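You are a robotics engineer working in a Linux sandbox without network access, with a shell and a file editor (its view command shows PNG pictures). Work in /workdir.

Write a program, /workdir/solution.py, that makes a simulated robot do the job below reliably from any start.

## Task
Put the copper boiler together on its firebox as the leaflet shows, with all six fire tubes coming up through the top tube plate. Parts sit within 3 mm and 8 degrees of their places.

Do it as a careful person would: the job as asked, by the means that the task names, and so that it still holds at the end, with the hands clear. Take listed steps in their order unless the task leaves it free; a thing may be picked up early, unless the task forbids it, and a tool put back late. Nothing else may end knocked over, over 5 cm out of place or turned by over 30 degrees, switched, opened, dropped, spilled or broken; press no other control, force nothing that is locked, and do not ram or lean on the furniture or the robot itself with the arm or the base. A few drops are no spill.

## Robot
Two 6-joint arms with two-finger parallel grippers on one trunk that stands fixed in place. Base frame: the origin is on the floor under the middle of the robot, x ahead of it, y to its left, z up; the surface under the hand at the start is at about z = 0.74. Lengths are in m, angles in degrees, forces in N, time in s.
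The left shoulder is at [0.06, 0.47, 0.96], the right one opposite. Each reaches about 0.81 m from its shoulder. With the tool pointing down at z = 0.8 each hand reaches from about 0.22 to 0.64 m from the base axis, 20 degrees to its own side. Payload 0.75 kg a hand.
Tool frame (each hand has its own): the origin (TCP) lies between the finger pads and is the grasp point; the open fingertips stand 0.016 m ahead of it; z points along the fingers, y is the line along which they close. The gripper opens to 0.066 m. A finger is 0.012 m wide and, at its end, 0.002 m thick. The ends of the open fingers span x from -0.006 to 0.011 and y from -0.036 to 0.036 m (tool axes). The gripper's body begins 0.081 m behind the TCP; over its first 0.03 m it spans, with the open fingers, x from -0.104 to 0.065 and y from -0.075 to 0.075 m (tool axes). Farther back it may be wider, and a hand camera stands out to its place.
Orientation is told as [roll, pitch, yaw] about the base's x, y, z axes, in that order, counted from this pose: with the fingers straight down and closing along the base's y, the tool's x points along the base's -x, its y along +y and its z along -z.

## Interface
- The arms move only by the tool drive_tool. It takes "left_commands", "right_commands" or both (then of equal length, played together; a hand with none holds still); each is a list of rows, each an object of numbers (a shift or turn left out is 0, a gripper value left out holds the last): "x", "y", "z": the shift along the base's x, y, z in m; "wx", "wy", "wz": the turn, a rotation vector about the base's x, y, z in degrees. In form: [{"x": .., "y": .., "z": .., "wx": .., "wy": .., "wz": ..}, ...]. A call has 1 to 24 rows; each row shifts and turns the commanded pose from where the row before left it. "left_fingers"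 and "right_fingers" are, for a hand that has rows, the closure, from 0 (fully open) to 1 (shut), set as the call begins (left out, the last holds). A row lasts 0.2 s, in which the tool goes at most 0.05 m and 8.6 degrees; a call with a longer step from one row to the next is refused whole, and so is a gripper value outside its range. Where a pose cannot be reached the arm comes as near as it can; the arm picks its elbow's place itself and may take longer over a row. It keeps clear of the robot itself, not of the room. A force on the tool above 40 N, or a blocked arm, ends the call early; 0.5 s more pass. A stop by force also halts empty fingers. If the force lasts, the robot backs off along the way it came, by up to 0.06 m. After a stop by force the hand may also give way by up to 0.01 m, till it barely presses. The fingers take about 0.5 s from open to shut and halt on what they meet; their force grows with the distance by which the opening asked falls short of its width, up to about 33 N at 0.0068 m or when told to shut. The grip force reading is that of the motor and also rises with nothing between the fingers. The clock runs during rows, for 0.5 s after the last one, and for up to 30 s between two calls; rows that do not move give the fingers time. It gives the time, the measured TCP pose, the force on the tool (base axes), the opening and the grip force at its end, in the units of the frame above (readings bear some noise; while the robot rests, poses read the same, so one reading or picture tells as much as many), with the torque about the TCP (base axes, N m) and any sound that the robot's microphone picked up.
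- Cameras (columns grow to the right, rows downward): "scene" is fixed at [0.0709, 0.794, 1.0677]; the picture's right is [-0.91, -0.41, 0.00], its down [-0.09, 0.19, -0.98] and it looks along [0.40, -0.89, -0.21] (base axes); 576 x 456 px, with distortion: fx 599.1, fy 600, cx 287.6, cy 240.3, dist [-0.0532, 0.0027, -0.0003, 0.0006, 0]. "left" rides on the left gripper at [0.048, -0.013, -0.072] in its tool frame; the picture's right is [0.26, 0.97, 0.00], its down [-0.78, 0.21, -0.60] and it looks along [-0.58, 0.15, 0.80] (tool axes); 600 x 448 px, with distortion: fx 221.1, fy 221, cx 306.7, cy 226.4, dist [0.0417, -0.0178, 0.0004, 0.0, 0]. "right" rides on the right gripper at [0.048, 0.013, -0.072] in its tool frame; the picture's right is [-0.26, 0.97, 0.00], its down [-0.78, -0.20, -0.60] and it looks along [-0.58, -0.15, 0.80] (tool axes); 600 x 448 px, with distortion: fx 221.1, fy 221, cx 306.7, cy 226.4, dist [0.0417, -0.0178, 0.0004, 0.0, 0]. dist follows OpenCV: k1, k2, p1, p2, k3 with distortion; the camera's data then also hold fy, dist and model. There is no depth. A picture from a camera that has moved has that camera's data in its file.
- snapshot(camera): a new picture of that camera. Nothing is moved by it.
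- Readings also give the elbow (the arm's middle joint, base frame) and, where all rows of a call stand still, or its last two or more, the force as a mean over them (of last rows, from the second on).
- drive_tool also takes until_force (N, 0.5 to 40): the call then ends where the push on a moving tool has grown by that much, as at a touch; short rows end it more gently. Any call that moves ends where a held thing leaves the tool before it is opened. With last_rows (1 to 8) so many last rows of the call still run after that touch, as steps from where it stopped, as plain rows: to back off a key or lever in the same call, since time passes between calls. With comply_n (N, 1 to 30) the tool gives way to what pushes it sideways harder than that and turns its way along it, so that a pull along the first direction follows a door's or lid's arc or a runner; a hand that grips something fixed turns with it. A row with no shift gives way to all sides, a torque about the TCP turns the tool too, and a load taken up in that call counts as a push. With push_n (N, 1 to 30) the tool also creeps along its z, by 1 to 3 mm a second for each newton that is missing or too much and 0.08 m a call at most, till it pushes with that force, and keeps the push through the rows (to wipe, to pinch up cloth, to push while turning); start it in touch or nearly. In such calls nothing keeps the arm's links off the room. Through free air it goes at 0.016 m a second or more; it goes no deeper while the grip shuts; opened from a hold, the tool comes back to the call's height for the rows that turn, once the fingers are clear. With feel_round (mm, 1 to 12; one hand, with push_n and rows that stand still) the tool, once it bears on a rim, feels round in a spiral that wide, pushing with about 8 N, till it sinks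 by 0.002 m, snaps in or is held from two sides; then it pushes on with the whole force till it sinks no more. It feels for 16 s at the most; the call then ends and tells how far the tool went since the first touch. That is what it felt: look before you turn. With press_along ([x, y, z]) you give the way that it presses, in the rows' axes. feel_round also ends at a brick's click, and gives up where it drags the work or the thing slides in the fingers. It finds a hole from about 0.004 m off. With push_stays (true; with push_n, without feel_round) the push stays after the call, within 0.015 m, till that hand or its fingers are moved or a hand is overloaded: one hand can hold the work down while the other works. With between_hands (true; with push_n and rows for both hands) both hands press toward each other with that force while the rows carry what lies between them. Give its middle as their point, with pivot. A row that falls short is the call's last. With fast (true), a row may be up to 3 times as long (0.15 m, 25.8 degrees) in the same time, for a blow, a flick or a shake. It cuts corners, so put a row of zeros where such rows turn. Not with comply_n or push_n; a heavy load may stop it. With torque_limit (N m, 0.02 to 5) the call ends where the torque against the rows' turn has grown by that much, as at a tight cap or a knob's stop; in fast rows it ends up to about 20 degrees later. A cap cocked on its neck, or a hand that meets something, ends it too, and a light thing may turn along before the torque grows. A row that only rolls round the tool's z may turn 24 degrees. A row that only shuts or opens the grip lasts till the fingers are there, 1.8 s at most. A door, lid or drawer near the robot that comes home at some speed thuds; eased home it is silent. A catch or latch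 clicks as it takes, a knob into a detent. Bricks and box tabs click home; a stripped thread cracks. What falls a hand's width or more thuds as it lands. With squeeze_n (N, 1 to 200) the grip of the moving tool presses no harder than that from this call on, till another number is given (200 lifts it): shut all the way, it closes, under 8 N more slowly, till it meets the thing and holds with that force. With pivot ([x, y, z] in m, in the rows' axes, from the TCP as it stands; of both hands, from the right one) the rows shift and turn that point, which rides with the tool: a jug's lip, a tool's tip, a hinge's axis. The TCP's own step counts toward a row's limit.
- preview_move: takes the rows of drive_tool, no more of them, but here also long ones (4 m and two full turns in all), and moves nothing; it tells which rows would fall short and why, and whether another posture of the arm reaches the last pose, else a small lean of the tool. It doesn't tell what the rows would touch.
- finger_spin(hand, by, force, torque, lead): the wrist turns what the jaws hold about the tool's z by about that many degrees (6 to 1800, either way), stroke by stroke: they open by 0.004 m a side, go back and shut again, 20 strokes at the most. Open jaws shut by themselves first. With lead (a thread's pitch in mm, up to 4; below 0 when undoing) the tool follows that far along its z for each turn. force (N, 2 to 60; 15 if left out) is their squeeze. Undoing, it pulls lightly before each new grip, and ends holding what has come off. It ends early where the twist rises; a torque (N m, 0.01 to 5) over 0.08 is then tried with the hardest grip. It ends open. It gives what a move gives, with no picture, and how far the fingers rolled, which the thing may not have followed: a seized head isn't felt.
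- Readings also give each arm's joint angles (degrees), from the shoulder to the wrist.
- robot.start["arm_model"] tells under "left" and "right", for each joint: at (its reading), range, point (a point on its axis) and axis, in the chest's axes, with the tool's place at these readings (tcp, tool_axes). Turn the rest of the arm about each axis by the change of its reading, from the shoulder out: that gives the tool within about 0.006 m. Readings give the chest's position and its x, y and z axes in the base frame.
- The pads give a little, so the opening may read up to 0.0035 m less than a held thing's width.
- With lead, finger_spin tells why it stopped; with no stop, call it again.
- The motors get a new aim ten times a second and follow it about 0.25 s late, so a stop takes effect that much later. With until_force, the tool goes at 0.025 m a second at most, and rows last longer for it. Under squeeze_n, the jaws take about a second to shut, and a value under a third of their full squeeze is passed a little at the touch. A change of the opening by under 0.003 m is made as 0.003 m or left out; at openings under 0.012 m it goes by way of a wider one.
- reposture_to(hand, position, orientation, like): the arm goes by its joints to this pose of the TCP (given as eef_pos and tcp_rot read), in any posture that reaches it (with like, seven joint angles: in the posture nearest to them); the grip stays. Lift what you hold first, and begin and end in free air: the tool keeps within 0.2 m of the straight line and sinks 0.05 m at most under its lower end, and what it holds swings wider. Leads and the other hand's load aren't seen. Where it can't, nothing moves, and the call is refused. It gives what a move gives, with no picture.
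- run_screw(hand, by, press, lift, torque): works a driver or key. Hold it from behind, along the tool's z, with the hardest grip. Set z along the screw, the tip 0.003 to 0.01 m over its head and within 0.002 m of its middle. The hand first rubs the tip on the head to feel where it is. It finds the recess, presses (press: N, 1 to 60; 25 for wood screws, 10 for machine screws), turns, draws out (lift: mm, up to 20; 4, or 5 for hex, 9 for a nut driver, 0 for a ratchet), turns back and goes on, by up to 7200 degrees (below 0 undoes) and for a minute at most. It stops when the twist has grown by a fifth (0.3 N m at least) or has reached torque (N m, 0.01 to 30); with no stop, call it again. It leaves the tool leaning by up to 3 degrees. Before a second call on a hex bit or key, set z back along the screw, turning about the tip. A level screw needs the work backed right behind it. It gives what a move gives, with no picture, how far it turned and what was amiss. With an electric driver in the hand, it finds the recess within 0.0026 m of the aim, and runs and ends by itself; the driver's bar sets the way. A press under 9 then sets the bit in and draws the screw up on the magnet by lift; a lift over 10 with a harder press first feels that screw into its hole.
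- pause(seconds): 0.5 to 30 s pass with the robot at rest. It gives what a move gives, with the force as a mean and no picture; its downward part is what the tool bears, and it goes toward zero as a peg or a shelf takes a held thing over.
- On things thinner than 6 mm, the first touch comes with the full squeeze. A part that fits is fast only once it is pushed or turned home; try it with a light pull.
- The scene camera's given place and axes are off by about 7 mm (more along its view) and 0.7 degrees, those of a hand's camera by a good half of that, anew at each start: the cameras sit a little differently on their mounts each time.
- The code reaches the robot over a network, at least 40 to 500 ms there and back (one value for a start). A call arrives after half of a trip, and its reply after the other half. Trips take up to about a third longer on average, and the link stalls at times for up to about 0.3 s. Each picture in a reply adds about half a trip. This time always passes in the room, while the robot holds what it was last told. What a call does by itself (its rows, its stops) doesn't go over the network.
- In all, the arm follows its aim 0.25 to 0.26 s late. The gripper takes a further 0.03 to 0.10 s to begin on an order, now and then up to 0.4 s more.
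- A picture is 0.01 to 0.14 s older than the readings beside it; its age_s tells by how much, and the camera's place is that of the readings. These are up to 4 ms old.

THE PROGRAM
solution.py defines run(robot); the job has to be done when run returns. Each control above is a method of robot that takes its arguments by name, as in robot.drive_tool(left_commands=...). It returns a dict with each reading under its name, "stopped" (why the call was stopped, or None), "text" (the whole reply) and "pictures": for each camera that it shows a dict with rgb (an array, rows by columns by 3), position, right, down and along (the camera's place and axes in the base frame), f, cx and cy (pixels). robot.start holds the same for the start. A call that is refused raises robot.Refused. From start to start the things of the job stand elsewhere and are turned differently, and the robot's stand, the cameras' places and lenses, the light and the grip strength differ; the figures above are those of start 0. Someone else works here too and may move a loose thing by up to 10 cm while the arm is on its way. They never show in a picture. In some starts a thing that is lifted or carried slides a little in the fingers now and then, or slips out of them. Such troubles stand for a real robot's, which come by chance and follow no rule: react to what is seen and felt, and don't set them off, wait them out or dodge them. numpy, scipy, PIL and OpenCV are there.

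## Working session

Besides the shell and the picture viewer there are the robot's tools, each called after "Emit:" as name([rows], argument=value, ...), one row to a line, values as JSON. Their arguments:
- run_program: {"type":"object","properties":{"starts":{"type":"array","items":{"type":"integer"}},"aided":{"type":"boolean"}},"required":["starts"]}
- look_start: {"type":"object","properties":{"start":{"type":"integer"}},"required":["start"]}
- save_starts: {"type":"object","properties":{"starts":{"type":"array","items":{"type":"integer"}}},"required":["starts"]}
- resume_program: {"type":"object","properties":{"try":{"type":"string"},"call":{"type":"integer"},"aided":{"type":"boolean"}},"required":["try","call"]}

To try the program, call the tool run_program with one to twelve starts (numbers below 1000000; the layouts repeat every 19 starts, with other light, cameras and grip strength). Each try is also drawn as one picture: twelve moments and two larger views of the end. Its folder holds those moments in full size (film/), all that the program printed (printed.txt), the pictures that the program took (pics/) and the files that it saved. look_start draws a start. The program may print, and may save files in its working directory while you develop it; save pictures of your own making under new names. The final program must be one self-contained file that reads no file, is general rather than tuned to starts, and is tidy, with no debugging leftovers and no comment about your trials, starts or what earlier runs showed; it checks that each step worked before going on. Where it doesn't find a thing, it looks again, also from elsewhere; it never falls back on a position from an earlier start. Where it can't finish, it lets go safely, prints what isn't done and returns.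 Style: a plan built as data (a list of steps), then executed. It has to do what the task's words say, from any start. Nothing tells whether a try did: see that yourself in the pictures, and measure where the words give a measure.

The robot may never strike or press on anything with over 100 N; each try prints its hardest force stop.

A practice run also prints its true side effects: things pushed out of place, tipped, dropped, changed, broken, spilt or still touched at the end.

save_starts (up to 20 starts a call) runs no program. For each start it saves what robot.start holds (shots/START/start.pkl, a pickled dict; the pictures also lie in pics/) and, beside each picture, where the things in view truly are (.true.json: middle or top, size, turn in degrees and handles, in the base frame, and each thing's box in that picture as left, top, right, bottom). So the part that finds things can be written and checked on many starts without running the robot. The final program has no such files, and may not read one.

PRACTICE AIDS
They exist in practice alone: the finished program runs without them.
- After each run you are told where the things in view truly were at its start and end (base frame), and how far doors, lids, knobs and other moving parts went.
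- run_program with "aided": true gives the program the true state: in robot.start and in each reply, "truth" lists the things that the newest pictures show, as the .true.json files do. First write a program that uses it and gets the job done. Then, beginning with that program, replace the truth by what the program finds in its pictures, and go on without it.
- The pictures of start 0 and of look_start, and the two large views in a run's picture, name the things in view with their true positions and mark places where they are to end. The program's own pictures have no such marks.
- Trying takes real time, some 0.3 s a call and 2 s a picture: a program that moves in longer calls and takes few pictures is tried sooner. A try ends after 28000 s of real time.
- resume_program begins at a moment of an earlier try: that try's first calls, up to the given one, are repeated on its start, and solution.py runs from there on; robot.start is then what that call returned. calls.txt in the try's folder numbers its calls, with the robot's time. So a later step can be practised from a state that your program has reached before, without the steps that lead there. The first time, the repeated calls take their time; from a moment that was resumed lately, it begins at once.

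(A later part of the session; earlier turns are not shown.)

```bash
cd /workdir/dev; cat src/5_rig* src/6_moves*
```

```text
# ---------------------------------------------------------------- moving and looking

class Trouble(Exception):
    """Something did not go as meant."""


class NoWay(Trouble):
    """An arm can't get to where it should."""


PAD = np.array([3.5, 0, 6])     # the middle of the pads in the tool frame
GIVE = np.array([0, .6, .4, 1.5, 1, 0])     # degrees per N m
STICKY = np.array([1, 1, 1, 0, 0, 0], bool)     # the joints that have play


def wide_opening(kind):
    return min(kind.width + 18, FULL_OPENING)


def free_opening(kind):
    """The opening that frees a part; between the tubes there is little room."""
    return kind.width + 6 if kind is TUBE else wide_opening(kind)


def orientation(angles):
    """The tool's turn for a roll, pitch and yaw as the robot tells them."""
    return pose(turn=Rotation.from_euler("xyz", angles, degrees=True).as_rotvec()) @ DOWN


def read_pose(reply, hand):
    return pose(np.multiply(reply[hand + "_eef_pos"], 1000)) @ orientation(reply[hand + "_tcp_rot"])


def read_joints(reply, hand):
    """The joint angles, made finer with the pose that is read beside them."""
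    q = np.delete(reply[hand + "_joint angles"], 2) * DEG
    T, twists = forward(hand, q)
    weight = 1 / spread(.1, .04)
    rows = np.vstack([adjoint(pose(-T[:3, 3])) @ twists * weight[:, None], np.eye(6) / (.035 * DEG)])
    miss = np.concatenate(between(T, read_pose(reply, hand)))
    return q + np.linalg.lstsq(rows, np.r_[miss * weight, np.zeros(6)], rcond=None)[0]


def camera_pose(picture):
    axes = np.array([picture[axis] for axis in ("right", "down", "along")]).T
    return pose(np.multiply(picture["position"], 1000), Rotation.from_matrix(axes).as_rotvec())


def usual_lag(hand, q, weight):
    """How far the command is ahead of each joint when that turns backward and forward."""
    elbow, wrist, tool = levers(hand, q)
    sag = np.array([0, .24 - .67 * elbow[1] - .46 * wrist[1] - 2.42 * tool[1],
                    -.52 + 1.5 * (tool[2] - wrist[2]), -3.6 * tool[3], -3.1 * tool[4], 0])
    play = np.array([.14, .63 + 1.17 * wrist[1], .36, .03, .05, .05])
    return (sag - weight * GIVE * tool + np.outer((-1, 1), play)) * DEG


class Rig:
    """The robot's arms and cameras. It leads the joints through their play and keeps the world true."""

    def __init__(self, robot):
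        self.robot, self.world = robot, World()
        self.kinds = {}     # of the things whose places are known
        self.held = dict.fromkeys(HANDS)
        self.adrift = {}    # whether a hand's command is only guessed, since a call ended early
        self.lag = {hand: np.zeros((2, 6)) for hand in HANDS}
        self.command, self.opening, self.views, self.reply = {}, {}, {}, robot.start

    def call(self, control, **arguments):
        try:
            return getattr(self.robot, control)(**arguments)
        except self.robot.Refused as refusal:
            raise NoWay(f"the robot refused: {refusal}") from None

    def wake(self, postures):
        """Takes the arms to these poses and measures how the cameras sit on them."""
        for hand in HANDS:
            self.jump(hand, postures[hand])
        self.reply = self.call("pause", seconds=1)
        for hand in HANDS:
            mount = inv(read_pose(self.reply, hand)) @ camera_pose(self.picture(hand))
            self.world.add_arm(hand, read_joints(self.reply, hand), mount)
        self.take_in(self.reply)

    def jump(self, hand, T):
        """Goes to a pose by the robot's own means, after which its command is known exactly."""
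        angles = Rotation.from_matrix((T @ DOWN)[:3, :3]).as_euler("xyz", degrees=True)
        self.reply = self.call(
            "reposture_to", hand=hand, position=(T[:3, 3] / 1000).tolist(), orientation=angles.tolist(),
            like=np.insert(backward(hand, T) / DEG, 2, 0).tolist())
        self.command[hand], self.adrift[hand] = T, False
        if self.world.joints:
            self.take_in(self.reply)

    def take_in(self, reply):
        self.reply = reply
        for hand in HANDS:
            self.world.arm_moved(hand, read_joints(reply, hand))
            self.opening[hand] = 1000 * reply[hand + "_opening"]

    def send(self, hand, poses, **options):
        """Commands these tool poses, one a row where the step allows it."""
        rows = []
        for T in poses:
            shift, turn = between(self.command[hand], T)
            count = 1 + int(max(norm(shift) / 48, norm(turn) / (8.3 * DEG)))
            values = (np.r_[shift / 1000, turn / DEG] / count).tolist()
            rows += [(dict(zip(("x", "y", "z", "wx", "wy", "wz"), values)),
                      blend(self.command[hand], T, (i + 1) / count)) for i in range(count)]
            self.command[hand] = T
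        for first in range(0, len(rows), 24):
            commands, aims = zip(*rows[first:first + 24])
            self.take_in(self.call("drive_tool", **{hand + "_commands": list(commands)}, **options))
            if self.reply["stopped"]:
                self.command[hand], self.adrift[hand] = read_pose(self.reply, hand), True
                raise Trouble(f"the {hand} arm was stopped ({self.reply['stopped']})")
            shift, turn = between(read_pose(self.reply, hand), aims[-1])
            if any("out of reach" in key for key in self.reply) or norm(shift) > 45 or norm(turn) > 10 * DEG:
                self.command[hand] = self.command_for(hand, self.world.joints[hand], 0)
                self.adrift[hand] = True
                raise NoWay(f"the {hand} arm fell short of its aim")
            if self.held[hand] and not self.feels(hand, self.kinds[self.held[hand]]):
                raise Trouble(f"the {self.kinds[self.held[hand]].label} has left the fingers")

    def command_for(self, hand, q, way):
        """The commanded pose that brings the joints to q as they turn these ways, or leaves them there."""
        weight = self.kinds[self.held[hand]].weight if self.held[hand] else 0
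        back, ahead = usual_lag(hand, q, weight) + self.lag[hand]
        return forward(hand, q + (ahead + back) / 2 + way * (ahead - back) / 2)[0]

    def drive(self, hand, path, free=True):
        """Leads the joints along a path, then eases the command so that they stay.

        In free air, what the joints miss their aim by corrects their lag.
        """
        path = np.vstack([self.world.joints[hand], path])
        ways = np.sign(np.diff(path, axis=0)) * (abs(np.diff(path, axis=0)) > .004 * DEG)
        poses = [self.command_for(hand, q, way) for q, way in zip(path[1:], ways)]
        self.send(hand, poses + poses[-1:] * 3 + [self.command_for(hand, path[-1], 0)])
        if free:
            miss = np.clip(path[-1] - self.world.joints[hand], -DEG, DEG)
            share = np.where(STICKY, abs(ways[-1]) * (.3 + .15 * np.outer((-1, 1), ways[-1])), .2)
            self.lag[hand] += share * miss

    def line(self, hand, start, goal, step):
        """The joint path of a straight move of the tool, or None."""
        shift, turn = between(start, goal)
        count = 1 + int((norm(shift) + 200 * norm(turn)) / step)
        path = [self.world.joints_for(hand, blend(start, goal, (i + 1) / count)) for i in range(count)]
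        slack = 6 * DEG
        if any(q is None or (q < LOWEST - slack).any() or (q > HIGHEST + slack / 2).any() for q in path):
            return None
        return path

    def glide(self, hand, goal, step=8, free=True):
        path = self.line(hand, self.tool(hand), goal, step)
        if path is None:
            raise NoWay(f"the {hand} arm can't reach its aim")
        self.drive(hand, path, free)

    def grip(self, hand, opening):
        self.send(hand, [self.command[hand]] * 3,
                  **{hand + "_fingers": float(np.clip(1 - opening / FULL_OPENING, 0, 1))})

    def feels(self, hand, kind):
        return abs(self.opening[hand] - kind.width + 1) < 4

    def hold(self, hand, name):
        """Notes a grip: the pads centre a part between them and set its axis square to their closing."""
        world, kind = self.world, self.kinds[name]
        world.attach(name, hand + " tool")
        world.load_changed(hand, max(.3, kind.weight / 2))
        self.held[hand] = name
        pads = inv(world.local[name]) @ pose(PAD)
        world.loosen(name, about(pads, (.5, 2, .5), (2, 2, 2 * bool(kind.period))))
        T, H = world.relative(name, hand + " tool")
        closing, point = T[1, :3], carry(inv(T), PAD)[2] * Z
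        rows = np.array([np.r_[closing, np.cross(point, closing)] / .25,
                         np.r_[0, 0, 0, np.cross(Z, closing)] / (.7 * DEG)])
        misses = -np.array([carry(T, point)[1] / .25, closing[2] / (.7 * DEG)])
        world.correct(rows @ H, np.eye(2), misses)

    def release(self, hand):
        name, self.held[hand] = self.held[hand], None
        self.world.attach(name, "racks")
        self.world.loosen(name, about(self.kinds[name].shape.middle, 2, 2))
        self.world.load_changed(hand, 0)
        self.grip(hand, free_opening(self.kinds[name]))

    def tool(self, hand):
        return self.world.pose(hand + " tool")

    def picture(self, hand):
        return self.call("snapshot", camera=hand)["pictures"][hand]

    def snap(self, hand):
        self.views[hand] = View(self.picture(hand))

    def put(self, name, kind, parent, local, cov):
        self.world.put(name, parent, local, np.zeros(6))
        self.world.loosen(name, cov)
        self.kinds[name] = kind

    def body(self, name):
        return self.kinds[name].shape, self.world.pose(name)

    def is_mounted(self, name):
        return self.world.parent[name] == "firebox"

    def bodies(self, without=()):
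        """The known things and the hands, as (shape, pose)."""
        bodies = [self.body(name) for name in self.kinds
                  if name not in without and ("firebox" in self.kinds or not self.is_mounted(name))]
        bodies.append((PLATFORM, pose()))
        if "racks" in self.kinds and "board" not in without:
            bodies.append((SURROUNDINGS, self.world.pose("racks")))
        return bodies + [body for hand in HANDS if hand not in without for body in self.arm(hand)]

    def arm(self, hand, T=None):
        """The bodies of an arm as it stands, or with its tool at T."""
        return arm_at(hand, self.tool(hand) if T is None else T, self.opening[hand])

    def laden_arm(self, hand, T):
        """The bodies of an arm and of what it holds, with its tool at T."""
        part = self.held[hand]
        return self.arm(hand, T) + ([(self.kinds[part].shape, T @ self.world.local[part])] if part else [])

    def take_match(self, name, hand, found):
        T, H = self.world.relative(name, hand + " camera")
        middle = carry(T, self.kinds[name].shape.middle if name in self.kinds else PAD)
        sight = pose(middle, unit(np.cross(Z, middle)) * angle_between(Z, middle))
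        noise = adjoint(inv(T) @ sight) * PICTURE_NOISE * np.repeat((norm(middle), 1), 3)
        soften = inv(np.eye(6) + found.information @ noise @ noise.T)
        self.world.correct(H, soften @ found.information, soften @ found.pull)

    def see_fingers(self, hand):
        """Measures how the camera sits over the fingers."""
        view, marks = self.views[hand], Edges(*finger_marks(self.opening[hand]))
        T, H = self.world.relative(hand + " tool", hand + " camera")
        found = match(view, T, H @ self.world.cov @ H.T,
                      lambda at: Edges(*(column[view.shows(carry(at, marks.points))] for column in marks)))
        if found and found.quality > .7:
            self.take_match(hand + " tool", hand, found)

    def seen_from(self, hand, without=()):
        to_camera = inv(self.world.pose(hand + " camera"))
        return [(shape, to_camera @ at) for shape, at in self.bodies(without)]

    def compare(self, name, hand, doubt=0):
        """Matches a known thing to a hand's last picture, allowing it this much more covariance."""
        T, H = self.world.relative(name, hand + " camera")
        view, others = self.views[hand], self.seen_from(hand, without=[name])
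        return match(view, T, H @ self.world.cov @ H.T + doubt,
                     lambda at: outline(view, self.kinds[name].shape, at, others))

    def has_shifted(self, name, hand, jolt):
        """Whether the picture fits clearly better if the thing had a sudden shift of this covariance."""
        found = self.compare(name, hand)
        if found is None or found.quality > .92:
            return False
        shifted = self.compare(name, hand, jolt)
        return bool(shifted and shifted.quality > max(found.quality + .08, .6)
                    and shifted.count > .6 * found.count)

    def see(self, name, hand):
        """Updates the world from one thing in a picture: True if it is there, None if it is hidden."""
        found = self.compare(name, hand)
        if found and found.quality > .55:
            self.take_match(name, hand, found)
            return True
        return False if found and found.count > 18 else None

    def shows(self, name, hand):
        """Whether a hand's last picture leaves no doubt that a thing is there."""
        T = self.world.relative(name, hand + " camera")[0]
        return is_convincing(self.views[hand], self.kinds[name].shape, T, self.compare(name, hand))

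    def find(self, name, kind, hand):
        """Searches a hand's last picture for a thing whose place is unknown, and enters it if it is there."""
        view, part = self.views[hand], kind is not FIREBOX
        parent = "racks" if "racks" in self.kinds else None
        floor = pose(part * TABLE / 2 * Z) if parent else pose(WORKPLACE)
        surface = self.world.relative(parent, hand + " camera")[0] @ floor
        known, solid = self.seen_from(hand), self.seen_from(hand, without=HANDS)
        for rests in resting_poses(kind):
            options = []
            for at in sweep(view, surface, kind.shape, rests, known):
                T, level = surface @ at, inv(at) @ pose(carry(at, kind.shape.middle))
                cov = about(level, (4, 4, 6), (7, 7, 8)) if part else about(level, (8, 8, 12), (3, 3, 7))
                found = match(view, T, cov, lambda here: outline(view, kind.shape, here, known))
                there = T @ twisted(found.twist) if found else T
                if is_convincing(view, kind.shape, there, found) and gap([(kind.shape, there)], solid) > -10:
                    options.append((-found.quality, found, at, level))
            if options:
                _, found, at, level = min(options, key=by_cost)
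                self.put(name, kind, parent, floor @ at,
                         about(level, (30, 30, 6), (9, 9, 15)) if part else
                         about(level, (50, 50, .3 if parent else 3), (.05, .05, 15)))
                self.take_match(name, hand, found)
                return True
        return False


# ---------------------------------------------------------------- choosing poses and ways

Grasp = namedtuple("Grasp", "hand name tool")   # the tool's pose is given in the part's frame
TRAVEL_GAP = 14
BACK_OFF = 32
HEADROOM = 115      # the height over the board that clears every loose thing
CEILING = 1130
LIFT_STEP = 12


def facing(azimuth, tilt):
    """The tool's turn with the fingers tilted from straight down toward this azimuth."""
    return turned(Z, azimuth) @ turned(Y, -tilt) @ DOWN


def heading(hand, point):
    x, y, _ = point - SHOULDER[hand]
    return np.arctan2(y, x)


def aside(hand, T):
    """By how much the hand's back, seen from above, points past the arm's own heading."""
    return angle_between((T[:3, 2] - T[:3, 0]) * (1, 1, 0), radial(heading(hand, T[:3, 3])))


def raised(T, height):
    return pose(height * Z) @ T


def backed(T, distance):
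    return T @ pose(-distance * Z)


def effort(hand, *poses):
    """The greatest strain that an arm has at these tool poses."""
    return max(strain(backward(hand, T)) for T in poses)


OVERVIEW = {hand: pose((310, 220 * SIDE[hand] - 30, 1010)) @ facing(-SIDE[hand] * 45 * DEG, 0)
            for hand in HANDS}
PARKED = {hand: pose((260, 320 * SIDE[hand], 1010)) @ facing(-SIDE[hand] * 40 * DEG, 0) for hand in HANDS}


class Planner:
    """Picks grasps, viewpoints and ways that the arms reach and that keep clear of things."""

    def __init__(self, rig):
        self.rig, self.world = rig, rig.world

    def is_allowed(self, hand, q, opening):
        """Whether the hand stays off the robot's platform by the robot's own reckoning."""
        return q is not None and gap(arm_at(hand, forward(hand, q)[0], opening), [(PLATFORM, pose())]) > 2

    def lift(self, hand, T):
        """Joint poses one over the other above a tool pose, as far as the arm reaches."""
        higher = (self.world.joints_for(hand, raised(T, rise))
                  for rise in np.arange(LIFT_STEP, CEILING - T[2, 3], LIFT_STEP))
        return itertools.takewhile(lambda q: strain(q) < np.inf, higher)

    def way(self, hand, start, goal):
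        """Joint paths up, over and down between two tool poses, as low as the things allow, or None."""
        rig = self.rig
        bodies = rig.bodies(without=[hand, rig.held[hand]])
        ends = [(T[:3, 3], gap(rig.laden_arm(hand, T), bodies) - 1.5) for T in (start, goal)]

        def free(q):
            T = self.world.tool_at(hand, q)
            needed = min(TRAVEL_GAP, *(room + .3 * norm((T[:3, 3] - end)[:2]) for end, room in ends))
            return gap(rig.laden_arm(hand, T), bodies) > needed and self.is_allowed(hand, q, rig.opening[hand])

        def columns(up, down):
            """Lengthens the lower of the two upright legs, or the one that still can be."""
            yield up, down
            rungs = heapq.merge(*(zip(itertools.count(T[2, 3], LIFT_STEP), itertools.repeat(column),
                                      itertools.takewhile(free, self.lift(hand, T)))
                                  for T, column in ((start, up), (goal, down))), key=by_cost)
            for _, column, q in rungs:
                column.append(q)
                yield up, down

        first, last = (self.world.joints_for(hand, T) for T in (start, goal))
        if first is None or last is None or ends[1][1] < -6:
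            return None
        for up, down in columns([first], [last]):
            a, b = up[-1], down[-1]
            count = 2 + int(norm((b - a) * (500, 500, 400, 150, 200, 100)) / 22)
            over = list(a + (b - a) * (.5 - .5 * np.cos(np.linspace(0, np.pi, count + 1)[1:, None])))
            if all(map(free, over[2::4] + over)):
                return [path for path in (up[1:], over, down[-2::-1]) if path]
        return None

    def detours(self, hand, start, goal):
        """Lists of stops to try on a way: none, then one near either end, then the parking place too."""
        yield []
        for parking in ([], [PARKED[hand]]):
            for distance, turn in itertools.product((70, 140), (180, 125, -125, 70, -70)):
                first, last = (pose(15 * Z + distance * radial(heading(hand, T[:3, 3]) + turn * DEG)) @ T
                               for T in (start, goal))
                yield from ([first, *parking], [*parking, last])

    def route(self, hand, goal):
        """Joint paths from here to a pose, or None."""
        start, bodies = self.rig.tool(hand), self.rig.bodies(without=[hand, self.rig.held[hand]])
        for stops in self.detours(hand, start, goal):
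            if all(effort(hand, T) < np.inf and gap(self.rig.laden_arm(hand, T), bodies) > TRAVEL_GAP
                   for T in stops):
                ends = [start, *stops, goal]
                legs = list(itertools.takewhile(bool, (self.way(hand, *leg) for leg in zip(ends, ends[1:]))))
                if len(legs) > len(stops):
                    return list(itertools.chain(*legs))
        return None

    def travel(self, hand, goal, direct=False):
        """Goes to a pose if there is a way, and tells whether there is."""
        paths = self.way(hand, self.rig.tool(hand), goal) if direct else self.route(hand, goal)
        for path in paths or ():
            self.rig.drive(hand, path)
        return bool(paths)

    def go(self, hand, goal, *later):
        """Goes to a pose. The other hand makes room if it is in the way, or in that of later poses."""
        rig, other = self.rig, OTHER[hand]
        room = min(gap(rig.laden_arm(hand, T), rig.arm(other)) for T in (goal, *later))
        if room < 20 or not self.travel(hand, goal, direct=True):
            if not rig.held[other] and not self.is_parked(other):
                self.travel(other, PARKED[other])
            if not self.travel(hand, goal):
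                raise Trouble(f"the {hand} hand has no free way")

    def rise(self, hand):
        """Takes the hand, and what it holds, straight up out of whatever it is among."""
        rig = self.rig
        things, other = rig.bodies(without=[*HANDS, rig.held[hand]]), rig.arm(OTHER[hand])
        room = min(TRAVEL_GAP, gap(rig.arm(hand), other) - 2)

        def must_go_on(q):
            bodies = rig.laden_arm(hand, self.world.tool_at(hand, q))
            lowest = min(carry(T, shape.cloud)[:, 2].min() for shape, T in bodies)
            return (lowest < WORKPLACE[2] + HEADROOM or gap(bodies, things) < 35) and gap(bodies, other) > room

        path = list(itertools.takewhile(must_go_on, self.lift(hand, rig.tool(hand))))
        if path:
            rig.drive(hand, path, free=False)

    def is_parked(self, hand):
        shift, turn = between(self.rig.tool(hand), PARKED[hand])
        return norm(shift) < 40 and norm(turn) < 15 * DEG

    def park(self, hand):
        if not self.is_parked(hand):
            self.go(hand, PARKED[hand])
        if self.rig.adrift[hand]:
            self.rig.jump(hand, PARKED[hand])

    def viewpoints(self, hand, target, distance, tilt, azimuth, avoid=()):
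        """Free (cost, tool pose)s whose camera looks at the target, those nearest to the wish first."""
        mount, options = self.world.local[hand + " camera"], []
        ray = mount[:3, :3] @ unit(np.array([0, -.39, 1]))
        for far, lean, turn in itertools.product(
                distance + np.arange(0, 121, 30), np.arange(0, 61, 10) * DEG, np.arange(-60, 61, 15) * DEG):
            T = facing(heading(hand, target) + turn, lean)
            T[:3, 3] = target - carry(T, mount[:3, 3] + far * ray)
            off = angle_between(radial(heading(hand, target) + turn), radial(azimuth))
            cost = (far - distance) / 40 + ((lean - tilt) / (15 * DEG)) ** 2 + (off / (20 * DEG)) ** 2
            options.append((cost + effort(hand, T, raised(T, 20)), T))
        bodies = self.rig.bodies(without=[hand]) + list(avoid)
        for cost, T in sorted(options, key=by_cost):
            if cost < np.inf and gap(arm_at(hand, T), bodies) > 30:
                yield cost, T

    def doubt(self, hand, T, wanted, others):
        """How unsure (mm) a picture with the tool at T would leave the wanted bodies' feet."""
        view, to_camera, total = self.rig.views[hand], inv(T @ self.world.local[hand + " camera"]), 0
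        bodies = [(shape, to_camera @ at) for shape, at in [*wanted, *others, *arm_at(hand, T)]]
        for i, (shape, at) in enumerate(bodies[:len(wanted)]):
            edges = outline(view, shape, at, bodies[:i] + bodies[i + 1:])
            rows = np.c_[view.trace(at, edges)[2], np.full(len(edges.points), EDGE_SWELL)]
            cov = inv(rows.T @ rows / EDGE_NOISE ** 2 + np.diag(np.r_[spread(1, 2), 1] ** -2.))
            total += np.sqrt(np.trace(cov[:3, :3]) / 3)
        return total

    def sharpest(self, hand, viewpoints, wanted, others):
        """The first viewpoints, sorted anew by how well they show the wanted bodies among the others."""
        return sorted(((cost + 12 * self.doubt(hand, T, wanted, others), T)
                       for cost, T in itertools.islice(viewpoints, 30)), key=by_cost)

    def placings(self, hand, step, in_hand, margin):
        """(cost, the part's pose when let go) for the turns about its axis that the arm reaches."""
        firebox, options = self.world.pose("firebox"), []
        for turn in np.arange(0, 2 * np.pi - 1e-6, step.kind.period or 15 * DEG):
            part = firebox @ pose((*step.seat[:2], step.let_go), turn * Z)
            T = part @ inv(in_hand)
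            cost = effort(hand, T, raised(T, step.rims[0] + 20 - step.let_go))
            if cost + effort(hand, raised(T, step.over + 20 * margin - step.let_go)) < np.inf:
                options.append((cost + (aside(hand, T) / (35 * DEG)) ** 2, part))
        return sorted(options, key=by_cost)

    def best_placing(self, hand, name, step, in_hand, margin):
        """The cheapest placing where the opened fingers keep clear, as (cost, the part's pose).

        With a margin of 1 it stays possible if the part comes to lie a little differently in the hand.
        """
        best, bodies = (np.inf, None), self.rig.bodies(without=[*HANDS, name])
        for cost, part in self.placings(hand, step, in_hand, margin):
            if cost < best[0]:
                room = gap(arm_at(hand, part @ inv(in_hand), free_opening(step.kind)), bodies)
                if room > 2 * margin - 1.5:
                    best = min(best, (cost + max(0, 4 - room) / 2, part), key=by_cost)
        return best

    def grips(self, name, kind):
        """(cost, the part's pose, the tool's pose in the part) for the ways to take hold of a part."""
        part, height = self.world.pose(name), 2 * kind.shape.middle[2]
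        ends = [part, part @ pose(height * Z, np.pi * X)] if kind.reversible else [part]
        shallows = (0,) if abs(part[2, 2]) > .5 else (0, 3, 6)
        for end, lean, flip, turn, shallow in itertools.product(
                ends, np.arange(20, 91, 10) * DEG, (0, np.pi), np.arange(0, 360, 15) * DEG, shallows):
            T = facing(turn, lean) @ turned(Z, flip)
            T[:3, 3] = kind.grip * Z - carry(T, PAD + shallow * Z)
            if end[2, 2] > -.5 and (end @ T)[2, 2] < -.15:
                yield ((lean - 30 * DEG) / (25 * DEG)) ** 2 + flip + (shallow / 4) ** 2, end, T

    def crowding(self, hand, name, kind, tool):
        """What it costs that the fingers come near other things on their way to a part."""
        opening, bodies = wide_opening(kind), self.rig.bodies(without=[*HANDS, name])
        approach = [backed(tool, back) for back in (0, BACK_OFF / 2, BACK_OFF)]
        room = min(gap(arm_at(hand, T, opening), bodies) for T in approach)
        if (room < 1 or gap(arm_at(hand, tool, opening), [(kind.shape, self.world.pose(name))]) < 0 or
                not all(self.is_allowed(hand, self.world.joints_for(hand, T), opening) for T in approach)):
            return np.inf
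        return max(0, 8 - room) / 2

    def best_grasp(self, names, step, failed):
        """The best way to take one of these parts such that the same hold can put it in place.

        Grasps like the (hand, tool pose)s that failed cost more.
        """
        middle = self.world.pose("firebox")[1, 3]
        options = [(cost + effort(hand, end @ T) + (aside(hand, end @ T) / (70 * DEG)) ** 2
                    + 2 * (SIDE[hand] * (end[1, 3] - middle) < 0), hand, name, end, T)
                   for name in names for cost, end, T in self.grips(name, step.kind) for hand in HANDS]
        best, placings = (np.inf, None), {}
        for cost, hand, name, end, T in sorted(options, key=by_cost):
            if cost >= best[0]:
                break
            tool, key = end @ T, (hand, *(T[:3, :3].ravel() if step.kind.period else T[2]).round(3))
            if key not in placings:
                placings[key] = self.best_placing(hand, name, step, inv(T), 1)[0]
            cost += placings[key] + max(0, effort(hand, backed(tool, BACK_OFF), raised(tool, 60)) - 3)
            cost += sum(1 + 2 * np.exp(-(norm(between(old, tool)[1]) / (30 * DEG)) ** 2)
                        for other, old in failed if other == hand)
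            if cost < best[0]:
                grasp = Grasp(hand, name, inv(self.world.pose(name)) @ tool)
                best = min(best, (cost + self.crowding(hand, name, step.kind, tool), grasp), key=by_cost)
        if best[1] is None:
            raise Trouble(f"no hand can take the {step.kind.label}")
        return best[1]
```

```bash
cd /workdir/dev; cat src/7_eyes* src/8_job* harness.py
```

```text
# ---------------------------------------------------------------- finding things and checking them

LOOKOUTS = [(-60, 280), (-60, -280), (40, 280), (40, -280), (-110, 130), (-110, -130), (40, 60), (40, -60),
            (-150, 380), (-150, -380), (60, 420), (60, -420)]


class Eyes:
    """Takes the cameras to where they see things, and keeps the world in step with the pictures."""

    def __init__(self, rig, planner):
        self.rig, self.world, self.planner = rig, rig.world, planner
        self.numbers = itertools.count(1)

    def jolt(self, name):
        """The covariance of what may have happened to a thing unnoticed."""
        kind = self.rig.kinds[name]
        spin = 4 * bool(kind.period)
        if name in self.rig.held.values():
            pads = inv(self.world.local[name]) @ pose(PAD)
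            return about(pads, (2, .5, 2), (1, 8, 1)) + about(kind.grip * Z, (0, 0, 4), (0, 0, spin))
        if kind is FIREBOX:
            return about(0 * Z, (4, 4, 0), (0, 0, 3))
        return about(kind.shape.middle, (4, 4, 2), (3, 3, spin))

    def look(self, hands, *names):
        """Takes pictures. Tells for each thing: True if it is there, False if not, None if hidden."""
        rig, seen = self.rig, {}
        for hand in hands:
            rig.snap(hand)
        stack = [name for name in rig.kinds if rig.is_mounted(name) and rig.kinds[name] is not TUBE]
        landmarks = ["firebox", "racks"] + [name for name in stack if name not in names]
        for name in dict.fromkeys(landmarks + list(names)):
            if name in rig.kinds and ("firebox" in rig.kinds or not rig.is_mounted(name)):
                if name != "racks" and not rig.is_mounted(name):
                    jolt = self.jolt(name)
                    if any(rig.has_shifted(name, hand, jolt) for hand in hands):
                        self.world.loosen(name, jolt)
                verdicts = [rig.see(name, hand) for hand in hands]
                seen[name] = any(verdicts) or (False if False in verdicts else None)
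        return [seen.get(name) for name in names]

    def watch_from(self, hand, viewpoints):
        """Moves a free hand to the first of these (cost, pose)s that it has a way to."""
        if self.rig.opening[hand] < FULL_OPENING - 5:
            self.rig.grip(hand, FULL_OPENING)
        poses = [T for _, T in itertools.islice(viewpoints, 5)]
        for T, direct in [(T, True) for T in poses] + [(T, False) for T in poses[:2]]:
            try:
                if self.planner.travel(hand, T, direct):
                    return True
            except NoWay:
                self.planner.park(hand)
        return False

    def face(self, hand, target, distance, tilt, turn=0, name=None):
        """Points a hand's camera at a place, or at a thing there, with the other hand out of the way."""
        rig, planner = self.rig, self.planner
        planner.park(OTHER[hand])
        viewpoints = planner.viewpoints(hand, target, distance, tilt * DEG, heading(hand, target) + turn * DEG)
        if name:
            viewpoints = planner.sharpest(hand, viewpoints, [rig.body(name)], rig.bodies(without=[hand, name]))
        return self.watch_from(hand, viewpoints)

    def nearer_hand(self, point):
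        return "left" if point[1] > WORKPLACE[1] else "right"

    def closeups(self, name):
        """Takes the cameras to one good view of a thing after another, and names the hand each time."""
        target = carry(self.world.pose(name), self.rig.kinds[name].shape.middle)
        near = self.nearer_hand(target)
        for hand, tilt, turn in ((near, 25, 0), (near, 45, 40), (OTHER[near], 45, -35)):
            if self.face(hand, target, 220, tilt, turn * SIDE[hand], name):
                yield hand

    def is_there(self, name):
        """Looks at a thing from close by, and from elsewhere while it is not plainly seen."""
        return any(self.look([hand], name)[0] and (name == "firebox" or self.rig.shows(name, hand))
                   for hand in self.closeups(name))

    def check_on(self, names, hands):
        """Forgets those things that neither these hands' pictures nor closer ones show."""
        self.look(hands, *names)
        for name in [name for name in names if not any(self.rig.shows(name, hand) for hand in hands)]:
            if not self.is_there(name):
                del self.rig.kinds[name]

    def lookouts(self):
        """Names the hands as they stand, then takes one to one lookout after another."""
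        yield from HANDS
        for x, y in LOOKOUTS:
            middle = self.world.pose("racks") if "racks" in self.rig.kinds else pose(WORKPLACE)
            target = carry(middle, (x, y, 0))
            if self.face(self.nearer_hand(target), target, 320, 0):
                yield self.nearer_hand(target)

    def search(self, kind):
        """Finds one more thing of this kind."""
        name = kind.label if kind is FIREBOX else f"{kind.label} #{next(self.numbers)}"
        for hand in self.lookouts():
            self.look([hand])
            if self.rig.find(name, kind, hand):
                self.world.loosen(name, self.jolt(name))
                if "racks" not in self.rig.kinds or self.is_there(name):
                    return name
                del self.rig.kinds[name]
        raise Trouble(f"the {kind.label} can't be found")

    def find_kit(self):
        """Finds the firebox, the racks beside it and the tubes in them."""
        rig = self.rig
        for hand in HANDS:
            rig.snap(hand)
            rig.see_fingers(hand)
        self.search(FIREBOX)
        rig.put("racks", RACKS, "firebox", pose(), about(0 * Z, (10, 10, .2), (.05, .05, 3)))
        self.world.attach("racks", None)
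        self.world.attach("firebox", "racks")
        self.look(HANDS)
        for slot in RACK_SLOTS:
            rig.put(f"{TUBE.label} #{next(self.numbers)}", TUBE, "racks", pose(slot),
                    about(0 * Z, .4, (.7, .7, 0)))

    def calibrate(self):
        """Looks at the kit from several postures, which shows each arm's flaws."""
        rig = self.rig
        names = unsure = [name for name, kind in rig.kinds.items() if kind.grip]
        for hand in HANDS:
            for distance, tilt, turn in ((250, 10, 0), (200, 45, 20), (170, 20, -25)):
                if self.face(hand, carry(self.world.pose("firebox"), 50 * Z), distance, tilt, turn):
                    self.look([hand], *names)
                    rig.see_fingers(hand)
                    unsure = [name for name in unsure if not rig.shows(name, hand)]
        self.check_on([name for name in unsure if rig.kinds[name] is TUBE], ())


# ---------------------------------------------------------------- the job

TRIES = 6
# Where a part is aimed, from its seat, in one stroke after another.
AIMS = [(0, 0), (0, 0), (0, 0), (.8, 0), (-.8, 0), (0, .8), (0, -.8), (0, 0), (0, 0), (0, 0)]
HOVER = 6       # the height over a rim from which a stroke begins
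RETREAT = 40    # by how much the hand rises from a freed part
ENTERED = 3.5   # how far under a rim a part has surely gone in


def spin_of(T):
    return np.arctan2(T[1, 0] - T[0, 1], T[0, 0] + T[1, 1])


class Job:
    """Carries out the plan."""

    def __init__(self, robot):
        self.rig = Rig(robot)
        self.world, self.planner = self.rig.world, Planner(self.rig)
        self.eyes = Eyes(self.rig, self.planner)
        self.fitted = {"firebox": "firebox"}    # what each finished step has put in, by its label

    def loose_parts(self, kind=None):
        return [name for name, other in self.rig.kinds.items()
                if other.grip and name not in self.fitted.values() and (kind is None or other is kind)]

    def find_parts(self):
        """Searches for the parts that the open steps need and whose places are unknown."""
        for kind in (SHELL, FUNNEL, PLATE, HOOD, TUBE):
            needed = sum(step.kind is kind and step.label not in self.fitted for step in PLAN)
            while len(self.loose_parts(kind)) < needed:
                self.eyes.search(kind)

    # ------------------------------------------------------------ taking a part

    def reach(self, hand, goal, tolerance):
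        for _ in range(3):
            if norm(between(self.rig.tool(hand), goal)[0]) > tolerance:
                self.rig.glide(hand, goal)

    def take(self, grasp):
        rig, hand, name = self.rig, grasp.hand, grasp.name
        kind = rig.kinds[name]

        def aim():
            return self.world.pose(name) @ grasp.tool

        def check():
            if self.eyes.look([hand], name)[0] is False and not self.eyes.look([OTHER[hand]], name)[0]:
                raise Trouble(f"the {kind.label} is not where it was")

        check()
        for distance in (BACK_OFF, 12):
            rig.glide(hand, backed(aim(), distance))
            check()
        self.reach(hand, aim(), 1.3)
        rig.grip(hand, 0)
        if not rig.feels(hand, kind):
            raise Trouble(f"the {kind.label} is not in the fingers")
        rig.hold(hand, name)
        axis = self.world.pose(name)[:3, 2]
        rig.glide(hand, pose(30 * (axis if axis[2] > .995 else Z)) @ rig.tool(hand), 5)

    # ------------------------------------------------------------ fitting it

    def post_watcher(self, hand, step, seat):
        """Takes the free hand to where its camera sees best how the other one's part goes in."""
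        rig, planner, watcher, mate = self.rig, self.planner, OTHER[hand], self.fitted[step.on]
        low, hover, high = (self.tool_for(hand, seat, height)
                            for height in (step.let_go, step.rims[0] + HOVER, step.let_go + RETREAT))
        avoid = rig.laden_arm(hand, low) + rig.laden_arm(hand, high)
        target = carry(self.world.pose("firebox"), (*step.seat[:2], np.mean(step.rims) + 15))
        sideways = np.arctan2(low[1, 2], low[0, 2]) - SIDE[watcher] * np.pi / 2
        *arm, part = rig.laden_arm(hand, hover)
        viewpoints = planner.sharpest(
            watcher, planner.viewpoints(watcher, target, 180, 35 * DEG, sideways, avoid),
            [part, rig.body(mate)], rig.bodies(without=[*HANDS, rig.held[hand], mate]) + arm)
        self.eyes.watch_from(watcher, viewpoints)

    def watch(self, hand):
        """Measures with both cameras how the held part lies in the hand and over the firebox."""
        name = self.rig.held[hand]
        self.world.loosen(name, self.eyes.jolt(name) / 16)
        if self.eyes.look(HANDS, "firebox", name)[0] is False:
            raise Trouble("the firebox is not where it was")

    def tool_for(self, hand, target, height):
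        """The tool's pose that holds the part upright at this height over its target."""
        part = self.world.pose("firebox") @ raised(target, height)
        return part @ inv(self.world.local[self.rig.held[hand]])

    def height(self, hand):
        return self.world.relative(self.rig.held[hand], "firebox")[0][2, 3]

    def stroke(self, hand, target, rim, depth):
        """Aims with the wrist, which has no play, and dips the part in with the shoulder alone."""
        world, in_hand = self.world, self.world.local[self.rig.held[hand]]
        goal, weight = self.tool_for(hand, target, rim) @ in_hand, 1 / spread(.05, 1)
        q, used = world.joints[hand].copy(), [1, 3, 4, 5]
        for _ in range(4):
            part = world.tool_at(hand, q) @ in_hand
            rates = adjoint(pose(-part[:3, 3])) @ forward(hand, q)[1]
            miss = np.concatenate(between(part, goal))
            q[used] += np.linalg.lstsq(rates[:, used] * weight[:, None], miss * weight, rcond=None)[0]
        path = np.tile(q, (6, 1))
        path[:, 1] = np.r_[world.joints[hand][1],
                           np.linspace(world.joints[hand][1], q[1] - depth / rates[2, 1], 5)]
        self.rig.drive(hand, path, free=False)

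    def enter(self, hand, target, rim):
        """Tries once to get the held part's foot past a rim."""
        self.rig.glide(hand, self.tool_for(hand, target, rim + HOVER), 5)
        self.watch(hand)
        self.reach(hand, self.tool_for(hand, target, rim + HOVER), 3)
        for depth in (10, 16):
            self.stroke(hand, target, rim, depth)
            self.watch(hand)
            if self.height(hand) < rim - ENTERED:
                return True
        return False

    def lower(self, hand, target, step):
        """Takes the entered part down to where it is let go."""
        for extra in (1, 5):
            self.rig.glide(hand, self.tool_for(hand, target, step.let_go - extra), 3, free=False)
            if self.height(hand) < step.let_go + 2.5:
                return True
        return False

    def fit(self, hand, step):
        """Brings the held part down into its place. Gives its seat in the firebox's frame."""
        rig, name = self.rig, self.rig.held[hand]
        self.eyes.look([hand], name)
        place = self.planner.best_placing(hand, name, step, self.world.local[name], 0)[1]
        if place is None:
            raise Trouble(f"the {step.kind.label} can't be fitted as it is held")
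        seat = pose((*step.seat[:2], 0), spin_of(inv(self.world.pose("firebox")) @ place) * Z)
        self.planner.go(hand, *(self.tool_for(hand, seat, height) for height in (step.over, step.let_go)))
        self.post_watcher(hand, step, seat)
        self.watch(hand)
        for aim in AIMS:
            mate = self.world.relative(self.fitted[step.on], "firebox")[0]
            top = carry(mate, (step.rims[-1] - mate[2, 3]) * Z)
            target = pose((*(top[:2] + aim), 0)) @ seat
            rims = [rim for rim in step.rims if self.height(hand) > rim - ENTERED]
            if all(self.enter(hand, target, rim) for rim in rims) and self.lower(hand, target, step):
                return raised(seat, step.seat[2])
            rim = min((rim for rim in step.rims if rim > self.height(hand) - HOVER), default=step.rims[0])
            rig.glide(hand, raised(rig.tool(hand), max(10, rim + 10 - self.height(hand))), 5, free=False)
        raise Trouble(f"the {step.kind.label} does not go in")

    def is_seated(self, name, step, seat):
        """Looks whether a freed part sits in its place, and from elsewhere while it doesn't seem to."""
        spin, verdicts = 2 * bool(step.kind.period), []
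        for hands in itertools.chain([HANDS], ([hand] for hand in self.eyes.closeups(name))):
            self.rig.put(name, step.kind, "firebox", seat, about(0 * Z, (1, 1, 3), (1.5, 1.5, spin)))
            verdicts += self.eyes.look(hands, name)
            T = self.world.local[name]
            off = T[:3, 3] - step.seat
            if verdicts[-1] and norm(off[:2]) < 3 and off[2] < 3 and angle_between(T[:3, 2], Z) < 5 * DEG:
                break
        else:
            if any(verdict is not None for verdict in verdicts):
                return False
        self.rig.put(name, step.kind, "firebox", pose(step.seat, spin_of(T) * Z),
                     about(0 * Z, .5, (.7, .7, spin)))
        return True

    def do(self, step, tried):
        rig = self.rig
        grasp = self.planner.best_grasp(self.loose_parts(step.kind), step, tried)
        hand, name, pick = grasp.hand, grasp.name, self.world.pose(grasp.name) @ grasp.tool
        tried.append((hand, pick))
        rig.grip(hand, wide_opening(step.kind))
        self.planner.go(hand, raised(backed(pick, BACK_OFF), 40), pick)
        self.take(grasp)
        seat = self.fit(hand, step)
        rig.release(hand)
        rig.glide(hand, raised(rig.tool(hand), RETREAT), 5)
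        if not self.is_seated(name, step, seat):
            raise Trouble(f"the {step.kind.label} did not stay in its place")
        self.fitted[step.label] = name

    # ------------------------------------------------------------ after a trouble

    def set_down(self, hand):
        """Puts the held part, turned as it is, on the nearest free spot of the board."""
        rig, name = self.rig, self.rig.held[hand]
        board, bodies = self.world.pose("racks"), rig.bodies(without=[*HANDS, name, "board"])
        cloud = carry(inv(board) @ self.world.pose(name), rig.kinds[name].shape.cloud)
        foot = np.r_[cloud[:, :2].mean(0), cloud[:, 2].min()]
        goals = [pose(board[:3, :3] @ ((x, y, 0) - foot)) @ rig.tool(hand)
                 for x in range(-150, 51, 25) for y in range(-270, 271, 30)]
        for goal in sorted(goals, key=lambda T: norm(T[:3, 3] - rig.tool(hand)[:3, 3])):
            above = raised(goal, 25)
            if (effort(hand, goal, above) < 4 and gap(rig.laden_arm(hand, goal), bodies) > 30
                    and self.planner.travel(hand, above, direct=True)):
                return rig.glide(hand, raised(goal, -3), 4, free=False)
        raise Trouble(f"there is no room to set the {rig.kinds[name].label} down")

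    def clear_hands(self):
        """Gets both hands empty and away from the things."""
        rig = self.rig
        for hand in sorted(HANDS, key=lambda hand: bool(rig.held[hand])):
            name = rig.held[hand]
            if name and rig.feels(hand, rig.kinds[name]):
                self.planner.rise(hand)
                self.eyes.look([hand], name)
                self.set_down(hand)
                rig.release(hand)
            elif name:
                rig.release(hand)
                del rig.kinds[name]
            elif rig.opening[hand] < FULL_OPENING - 5:
                rig.grip(hand, rig.opening[hand] + 6)
            self.planner.rise(hand)
            self.planner.park(hand)

    def persist(self, label, action, recover):
        """Does something, and after a trouble recovers and does it anew. Tells whether it is done."""
        for attempt in range(TRIES):
            try:
                if attempt:
                    recover()
                action()
                return True
            except Trouble as trouble:
                print(f"{label}: {trouble}.")
        return False

    def regroup(self):
        self.clear_hands()
        for hand in HANDS:
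            self.planner.travel(hand, OVERVIEW[hand])
        self.eyes.check_on(["firebox"] * ("firebox" in self.rig.kinds) + self.loose_parts(), HANDS)
        if "firebox" not in self.rig.kinds:
            self.eyes.search(FIREBOX)
        self.find_parts()

    def prepare(self):
        self.rig.wake(OVERVIEW)
        self.eyes.find_kit()
        self.find_parts()
        self.eyes.calibrate()
        self.find_parts()

    def run(self):
        ready = self.persist("looking round", self.prepare, self.rig.kinds.clear)
        for step in PLAN if ready else ():
            if not self.persist(step.label, functools.partial(self.do, step, []), self.regroup):
                break
        if ready:
            self.persist("clearing the hands", self.clear_hands, self.rig.kinds.keys)
        missing = [step.label for step in PLAN if step.label not in self.fitted]
        print("Not done: " + ", ".join(missing) if missing else "The boiler is put together.")


def run(robot):
    Job(robot).run()


# ================= DEV HARNESS =================
import pickle, copy, traceback, time
np.set_printoptions(precision=1, suppress=True, linewidth=200, sign=' ', floatmode='fixed')
REC = dict(looks=[], moves=[], calls=[], lines=[], marks={})
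KINDS = {k.label: k for k in (RACKS, FIREBOX, TUBE, SHELL, PLATE, HOOD, FUNNEL)}
class Spy:
    def __init__(s, robot): s.r = robot; s.start = robot.start; s.Refused = robot.Refused; s.truth = {}; s.n = 0
    def __getattr__(s, k):
        def f(**a):
            r = getattr(s.r, k)(**a); s.n += 1
            if r.get('truth'): s.truth = r['truth']
            if k != 'snapshot':
                REC['calls'].append((s.n, k, a, {x: y for x, y in r.items() if x != 'pictures'}))
                for l in r['text'].split('\n'):
                    if 'stops so far' not in l and any(w in l for w in ('reach', 'stop', 'sound', 'short', 'heard', 'left the', 'clear of')): say('!!', l[:160], loud=True)
            return r
        return f
def say(*a, loud=False):
    t = '[%d] ' % SPY.n + ' '.join(('%.1f' % x if isinstance(x, float) else str(x)) for x in a); t = t.replace('True', 'T').replace('False', 'F').replace('None', '-'); REC['lines'].append(t)
    if LOUD or loud: _print(t)
_print = print
def print(*a): say(*a, loud=True)
def wrap(cls, name, before=None, after=None):
    f = getattr(cls, name)
    def g(s, *a, **k):
        before and before(s, *a, **k); r = f(s, *a, **k); after and after(s, r, *a, **k); return r
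    setattr(cls, name, g)
def _pic(s, p, hand):
    REC['looks'].append(dict(n=SPY.n, hand=hand, pic={**p, 'rgb': cv2.imencode('.jpg', p['rgb'], [cv2.IMWRITE_JPEG_QUALITY, 100, cv2.IMWRITE_JPEG_SAMPLING_FACTOR, cv2.IMWRITE_JPEG_SAMPLING_FACTOR_444])[1]}, world={k: (v.astype(np.float32) if k == 'cov' else copy.deepcopy(v)) for k, v in s.world.__dict__.items()}, opening=dict(s.opening), held=dict(s.held), names={n: k.label for n, k in s.kinds.items()}, truth=SPY.truth, seen=[]))
wrap(Rig, 'picture', after=_pic)
def _cmp(s, m, name, hand, doubt=0):
    T = s.world.relative(name, hand + ' camera')[0]
    [L for L in REC['looks'][-4:] if L['hand'] == hand][-1]['seen'].append((name, m and round(float(m.quality), 2), m and m.count, T @ twisted(m.twist) if m else T, np.ndim(doubt) > 0))
wrap(Rig, 'compare', after=_cmp)
def _d0(s, hand, path, free=True): REC['moves'].append(dict(n=SPY.n, hand=hand, q0=s.world.joints[hand].copy(), path=np.array(path), lag=s.lag[hand].copy(), free=free, held=s.held[hand]))
def _d1(s, r, hand, path, free=True): REC['moves'][-1]['q1'] = s.world.joints[hand].copy()
wrap(Rig, 'drive', _d0, _d1)
def _do(s, step, tried):
    st = lambda o, skip: copy.deepcopy({k: v for k, v in o.__dict__.items() if k not in skip})
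    REC['marks'][SPY.n] = dict(world=st(s.world, ()), rig=st(s.rig, ('robot', 'world', 'kinds', 'views', 'reply')), kinds={n: k.label for n, k in s.rig.kinds.items()}, fitted=dict(s.fitted)); say('STEP', step.label); s.step = step
wrap(Job, 'do', _do)
def foot(s, name): return s.world.relative(name, 'firebox')[0][:3, 3] - s.step.seat * (1, 1, 0)
def qs(k): return ' | '.join(L['hand'][0] + ' ' + ' '.join('%s%s' % (x[0][:5] + x[0][-1] + '*' * x[4] + ':', x[1] and '%.2f/%d' % x[1:3]) for x in {y[0]: y for y in L['seen']}.values()) for L in REC['looks'][-k:])
wrap(Eyes, 'look', after=lambda s, r, hands, *a: say('  look', qs(len(hands))))
wrap(Job, 'take', lambda s, g: say('take', g.name, g.hand, 'lean %.0f' % (np.arccos(-g.tool[2, 2]) / DEG)))
wrap(Rig, 'hold', lambda s, h, n: say('hold', s.opening[h], carry(s.world.relative(h + ' tool', n)[0], PAD)))
wrap(Job, 'watch', lambda s, h: say('at', foot(s, s.rig.held[h])), lambda s, r, h: say('seen', foot(s, s.rig.held[h])))
wrap(Job, 'stroke', after=lambda s, r, h, t, rim, d: say('stroke', d, foot(s, s.rig.held[h]), s.rig.reply[h + '_contact_force']))
wrap(Job, 'lower', after=lambda s, r, h, t, st: say('lower', r, foot(s, s.rig.held[h])))
wrap(Job, 'is_seated', after=lambda s, r, n, st, se: say('seated', r, foot(s, n)))
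wrap(Planner, 'route', after=lambda s, r, h, g: say('route', h, r and len(r)))
wrap(Rig, 'has_shifted', after=lambda s, r, n, h, j: r and say('  JOLT', n, h, [x[1] for x in [L for L in REC['looks'][-4:] if L['hand'] == h][-1]['seen'][-2:]]))
wrap(Rig, 'find', after=lambda s, r, n, k, c: say('find', n, c, r, *((carry(s.world.pose(n), k.shape.middle), 'tilt %.0f' % (np.arccos(s.world.pose(n)[2, 2]) / DEG)) if r else ())))
wrap(Eyes, 'is_there', after=lambda s, r, n: say('is_there', n, r))
def restore(job, run, n):
    import glob
    m = pickle.load(open(glob.glob('/workdir/runs/%s*/rec.pkl' % run)[0], 'rb'))['marks'][n]; SPY.n = n
    job.world.__dict__.update(m['world']); job.rig.__dict__.update(m['rig']); job.rig.kinds.update({n: KINDS[l] for n, l in m['kinds'].items()}); job.fitted.update(m['fitted'])
    job.eyes.numbers = itertools.count(100); job.rig.take_in(SPY.pause(seconds=.5))
    for h in HANDS: job.rig.snap(h)
def run(robot):
    global SPY
    SPY = Spy(robot); t0 = time.time(); job = Job(SPY)
    try:
        MAIN(job)
    except Exception:
        _print(traceback.format_exc()[-900:])
    finally:
        REC['world'] = job.world.__dict__; REC['kinds'] = {n: k.label for n, k in job.rig.kinds.items()}
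        _print('calls', SPY.n, 'strokes', sum('stroke' in l for l in REC['lines']), 'cpu %.0f' % time.process_time())
        pickle.dump(REC, open('rec.pkl', 'wb')); open('lines.txt', 'w').write('\n'.join(REC['lines']) + '\n')
LOUD = False
MAIN = Job.run
```

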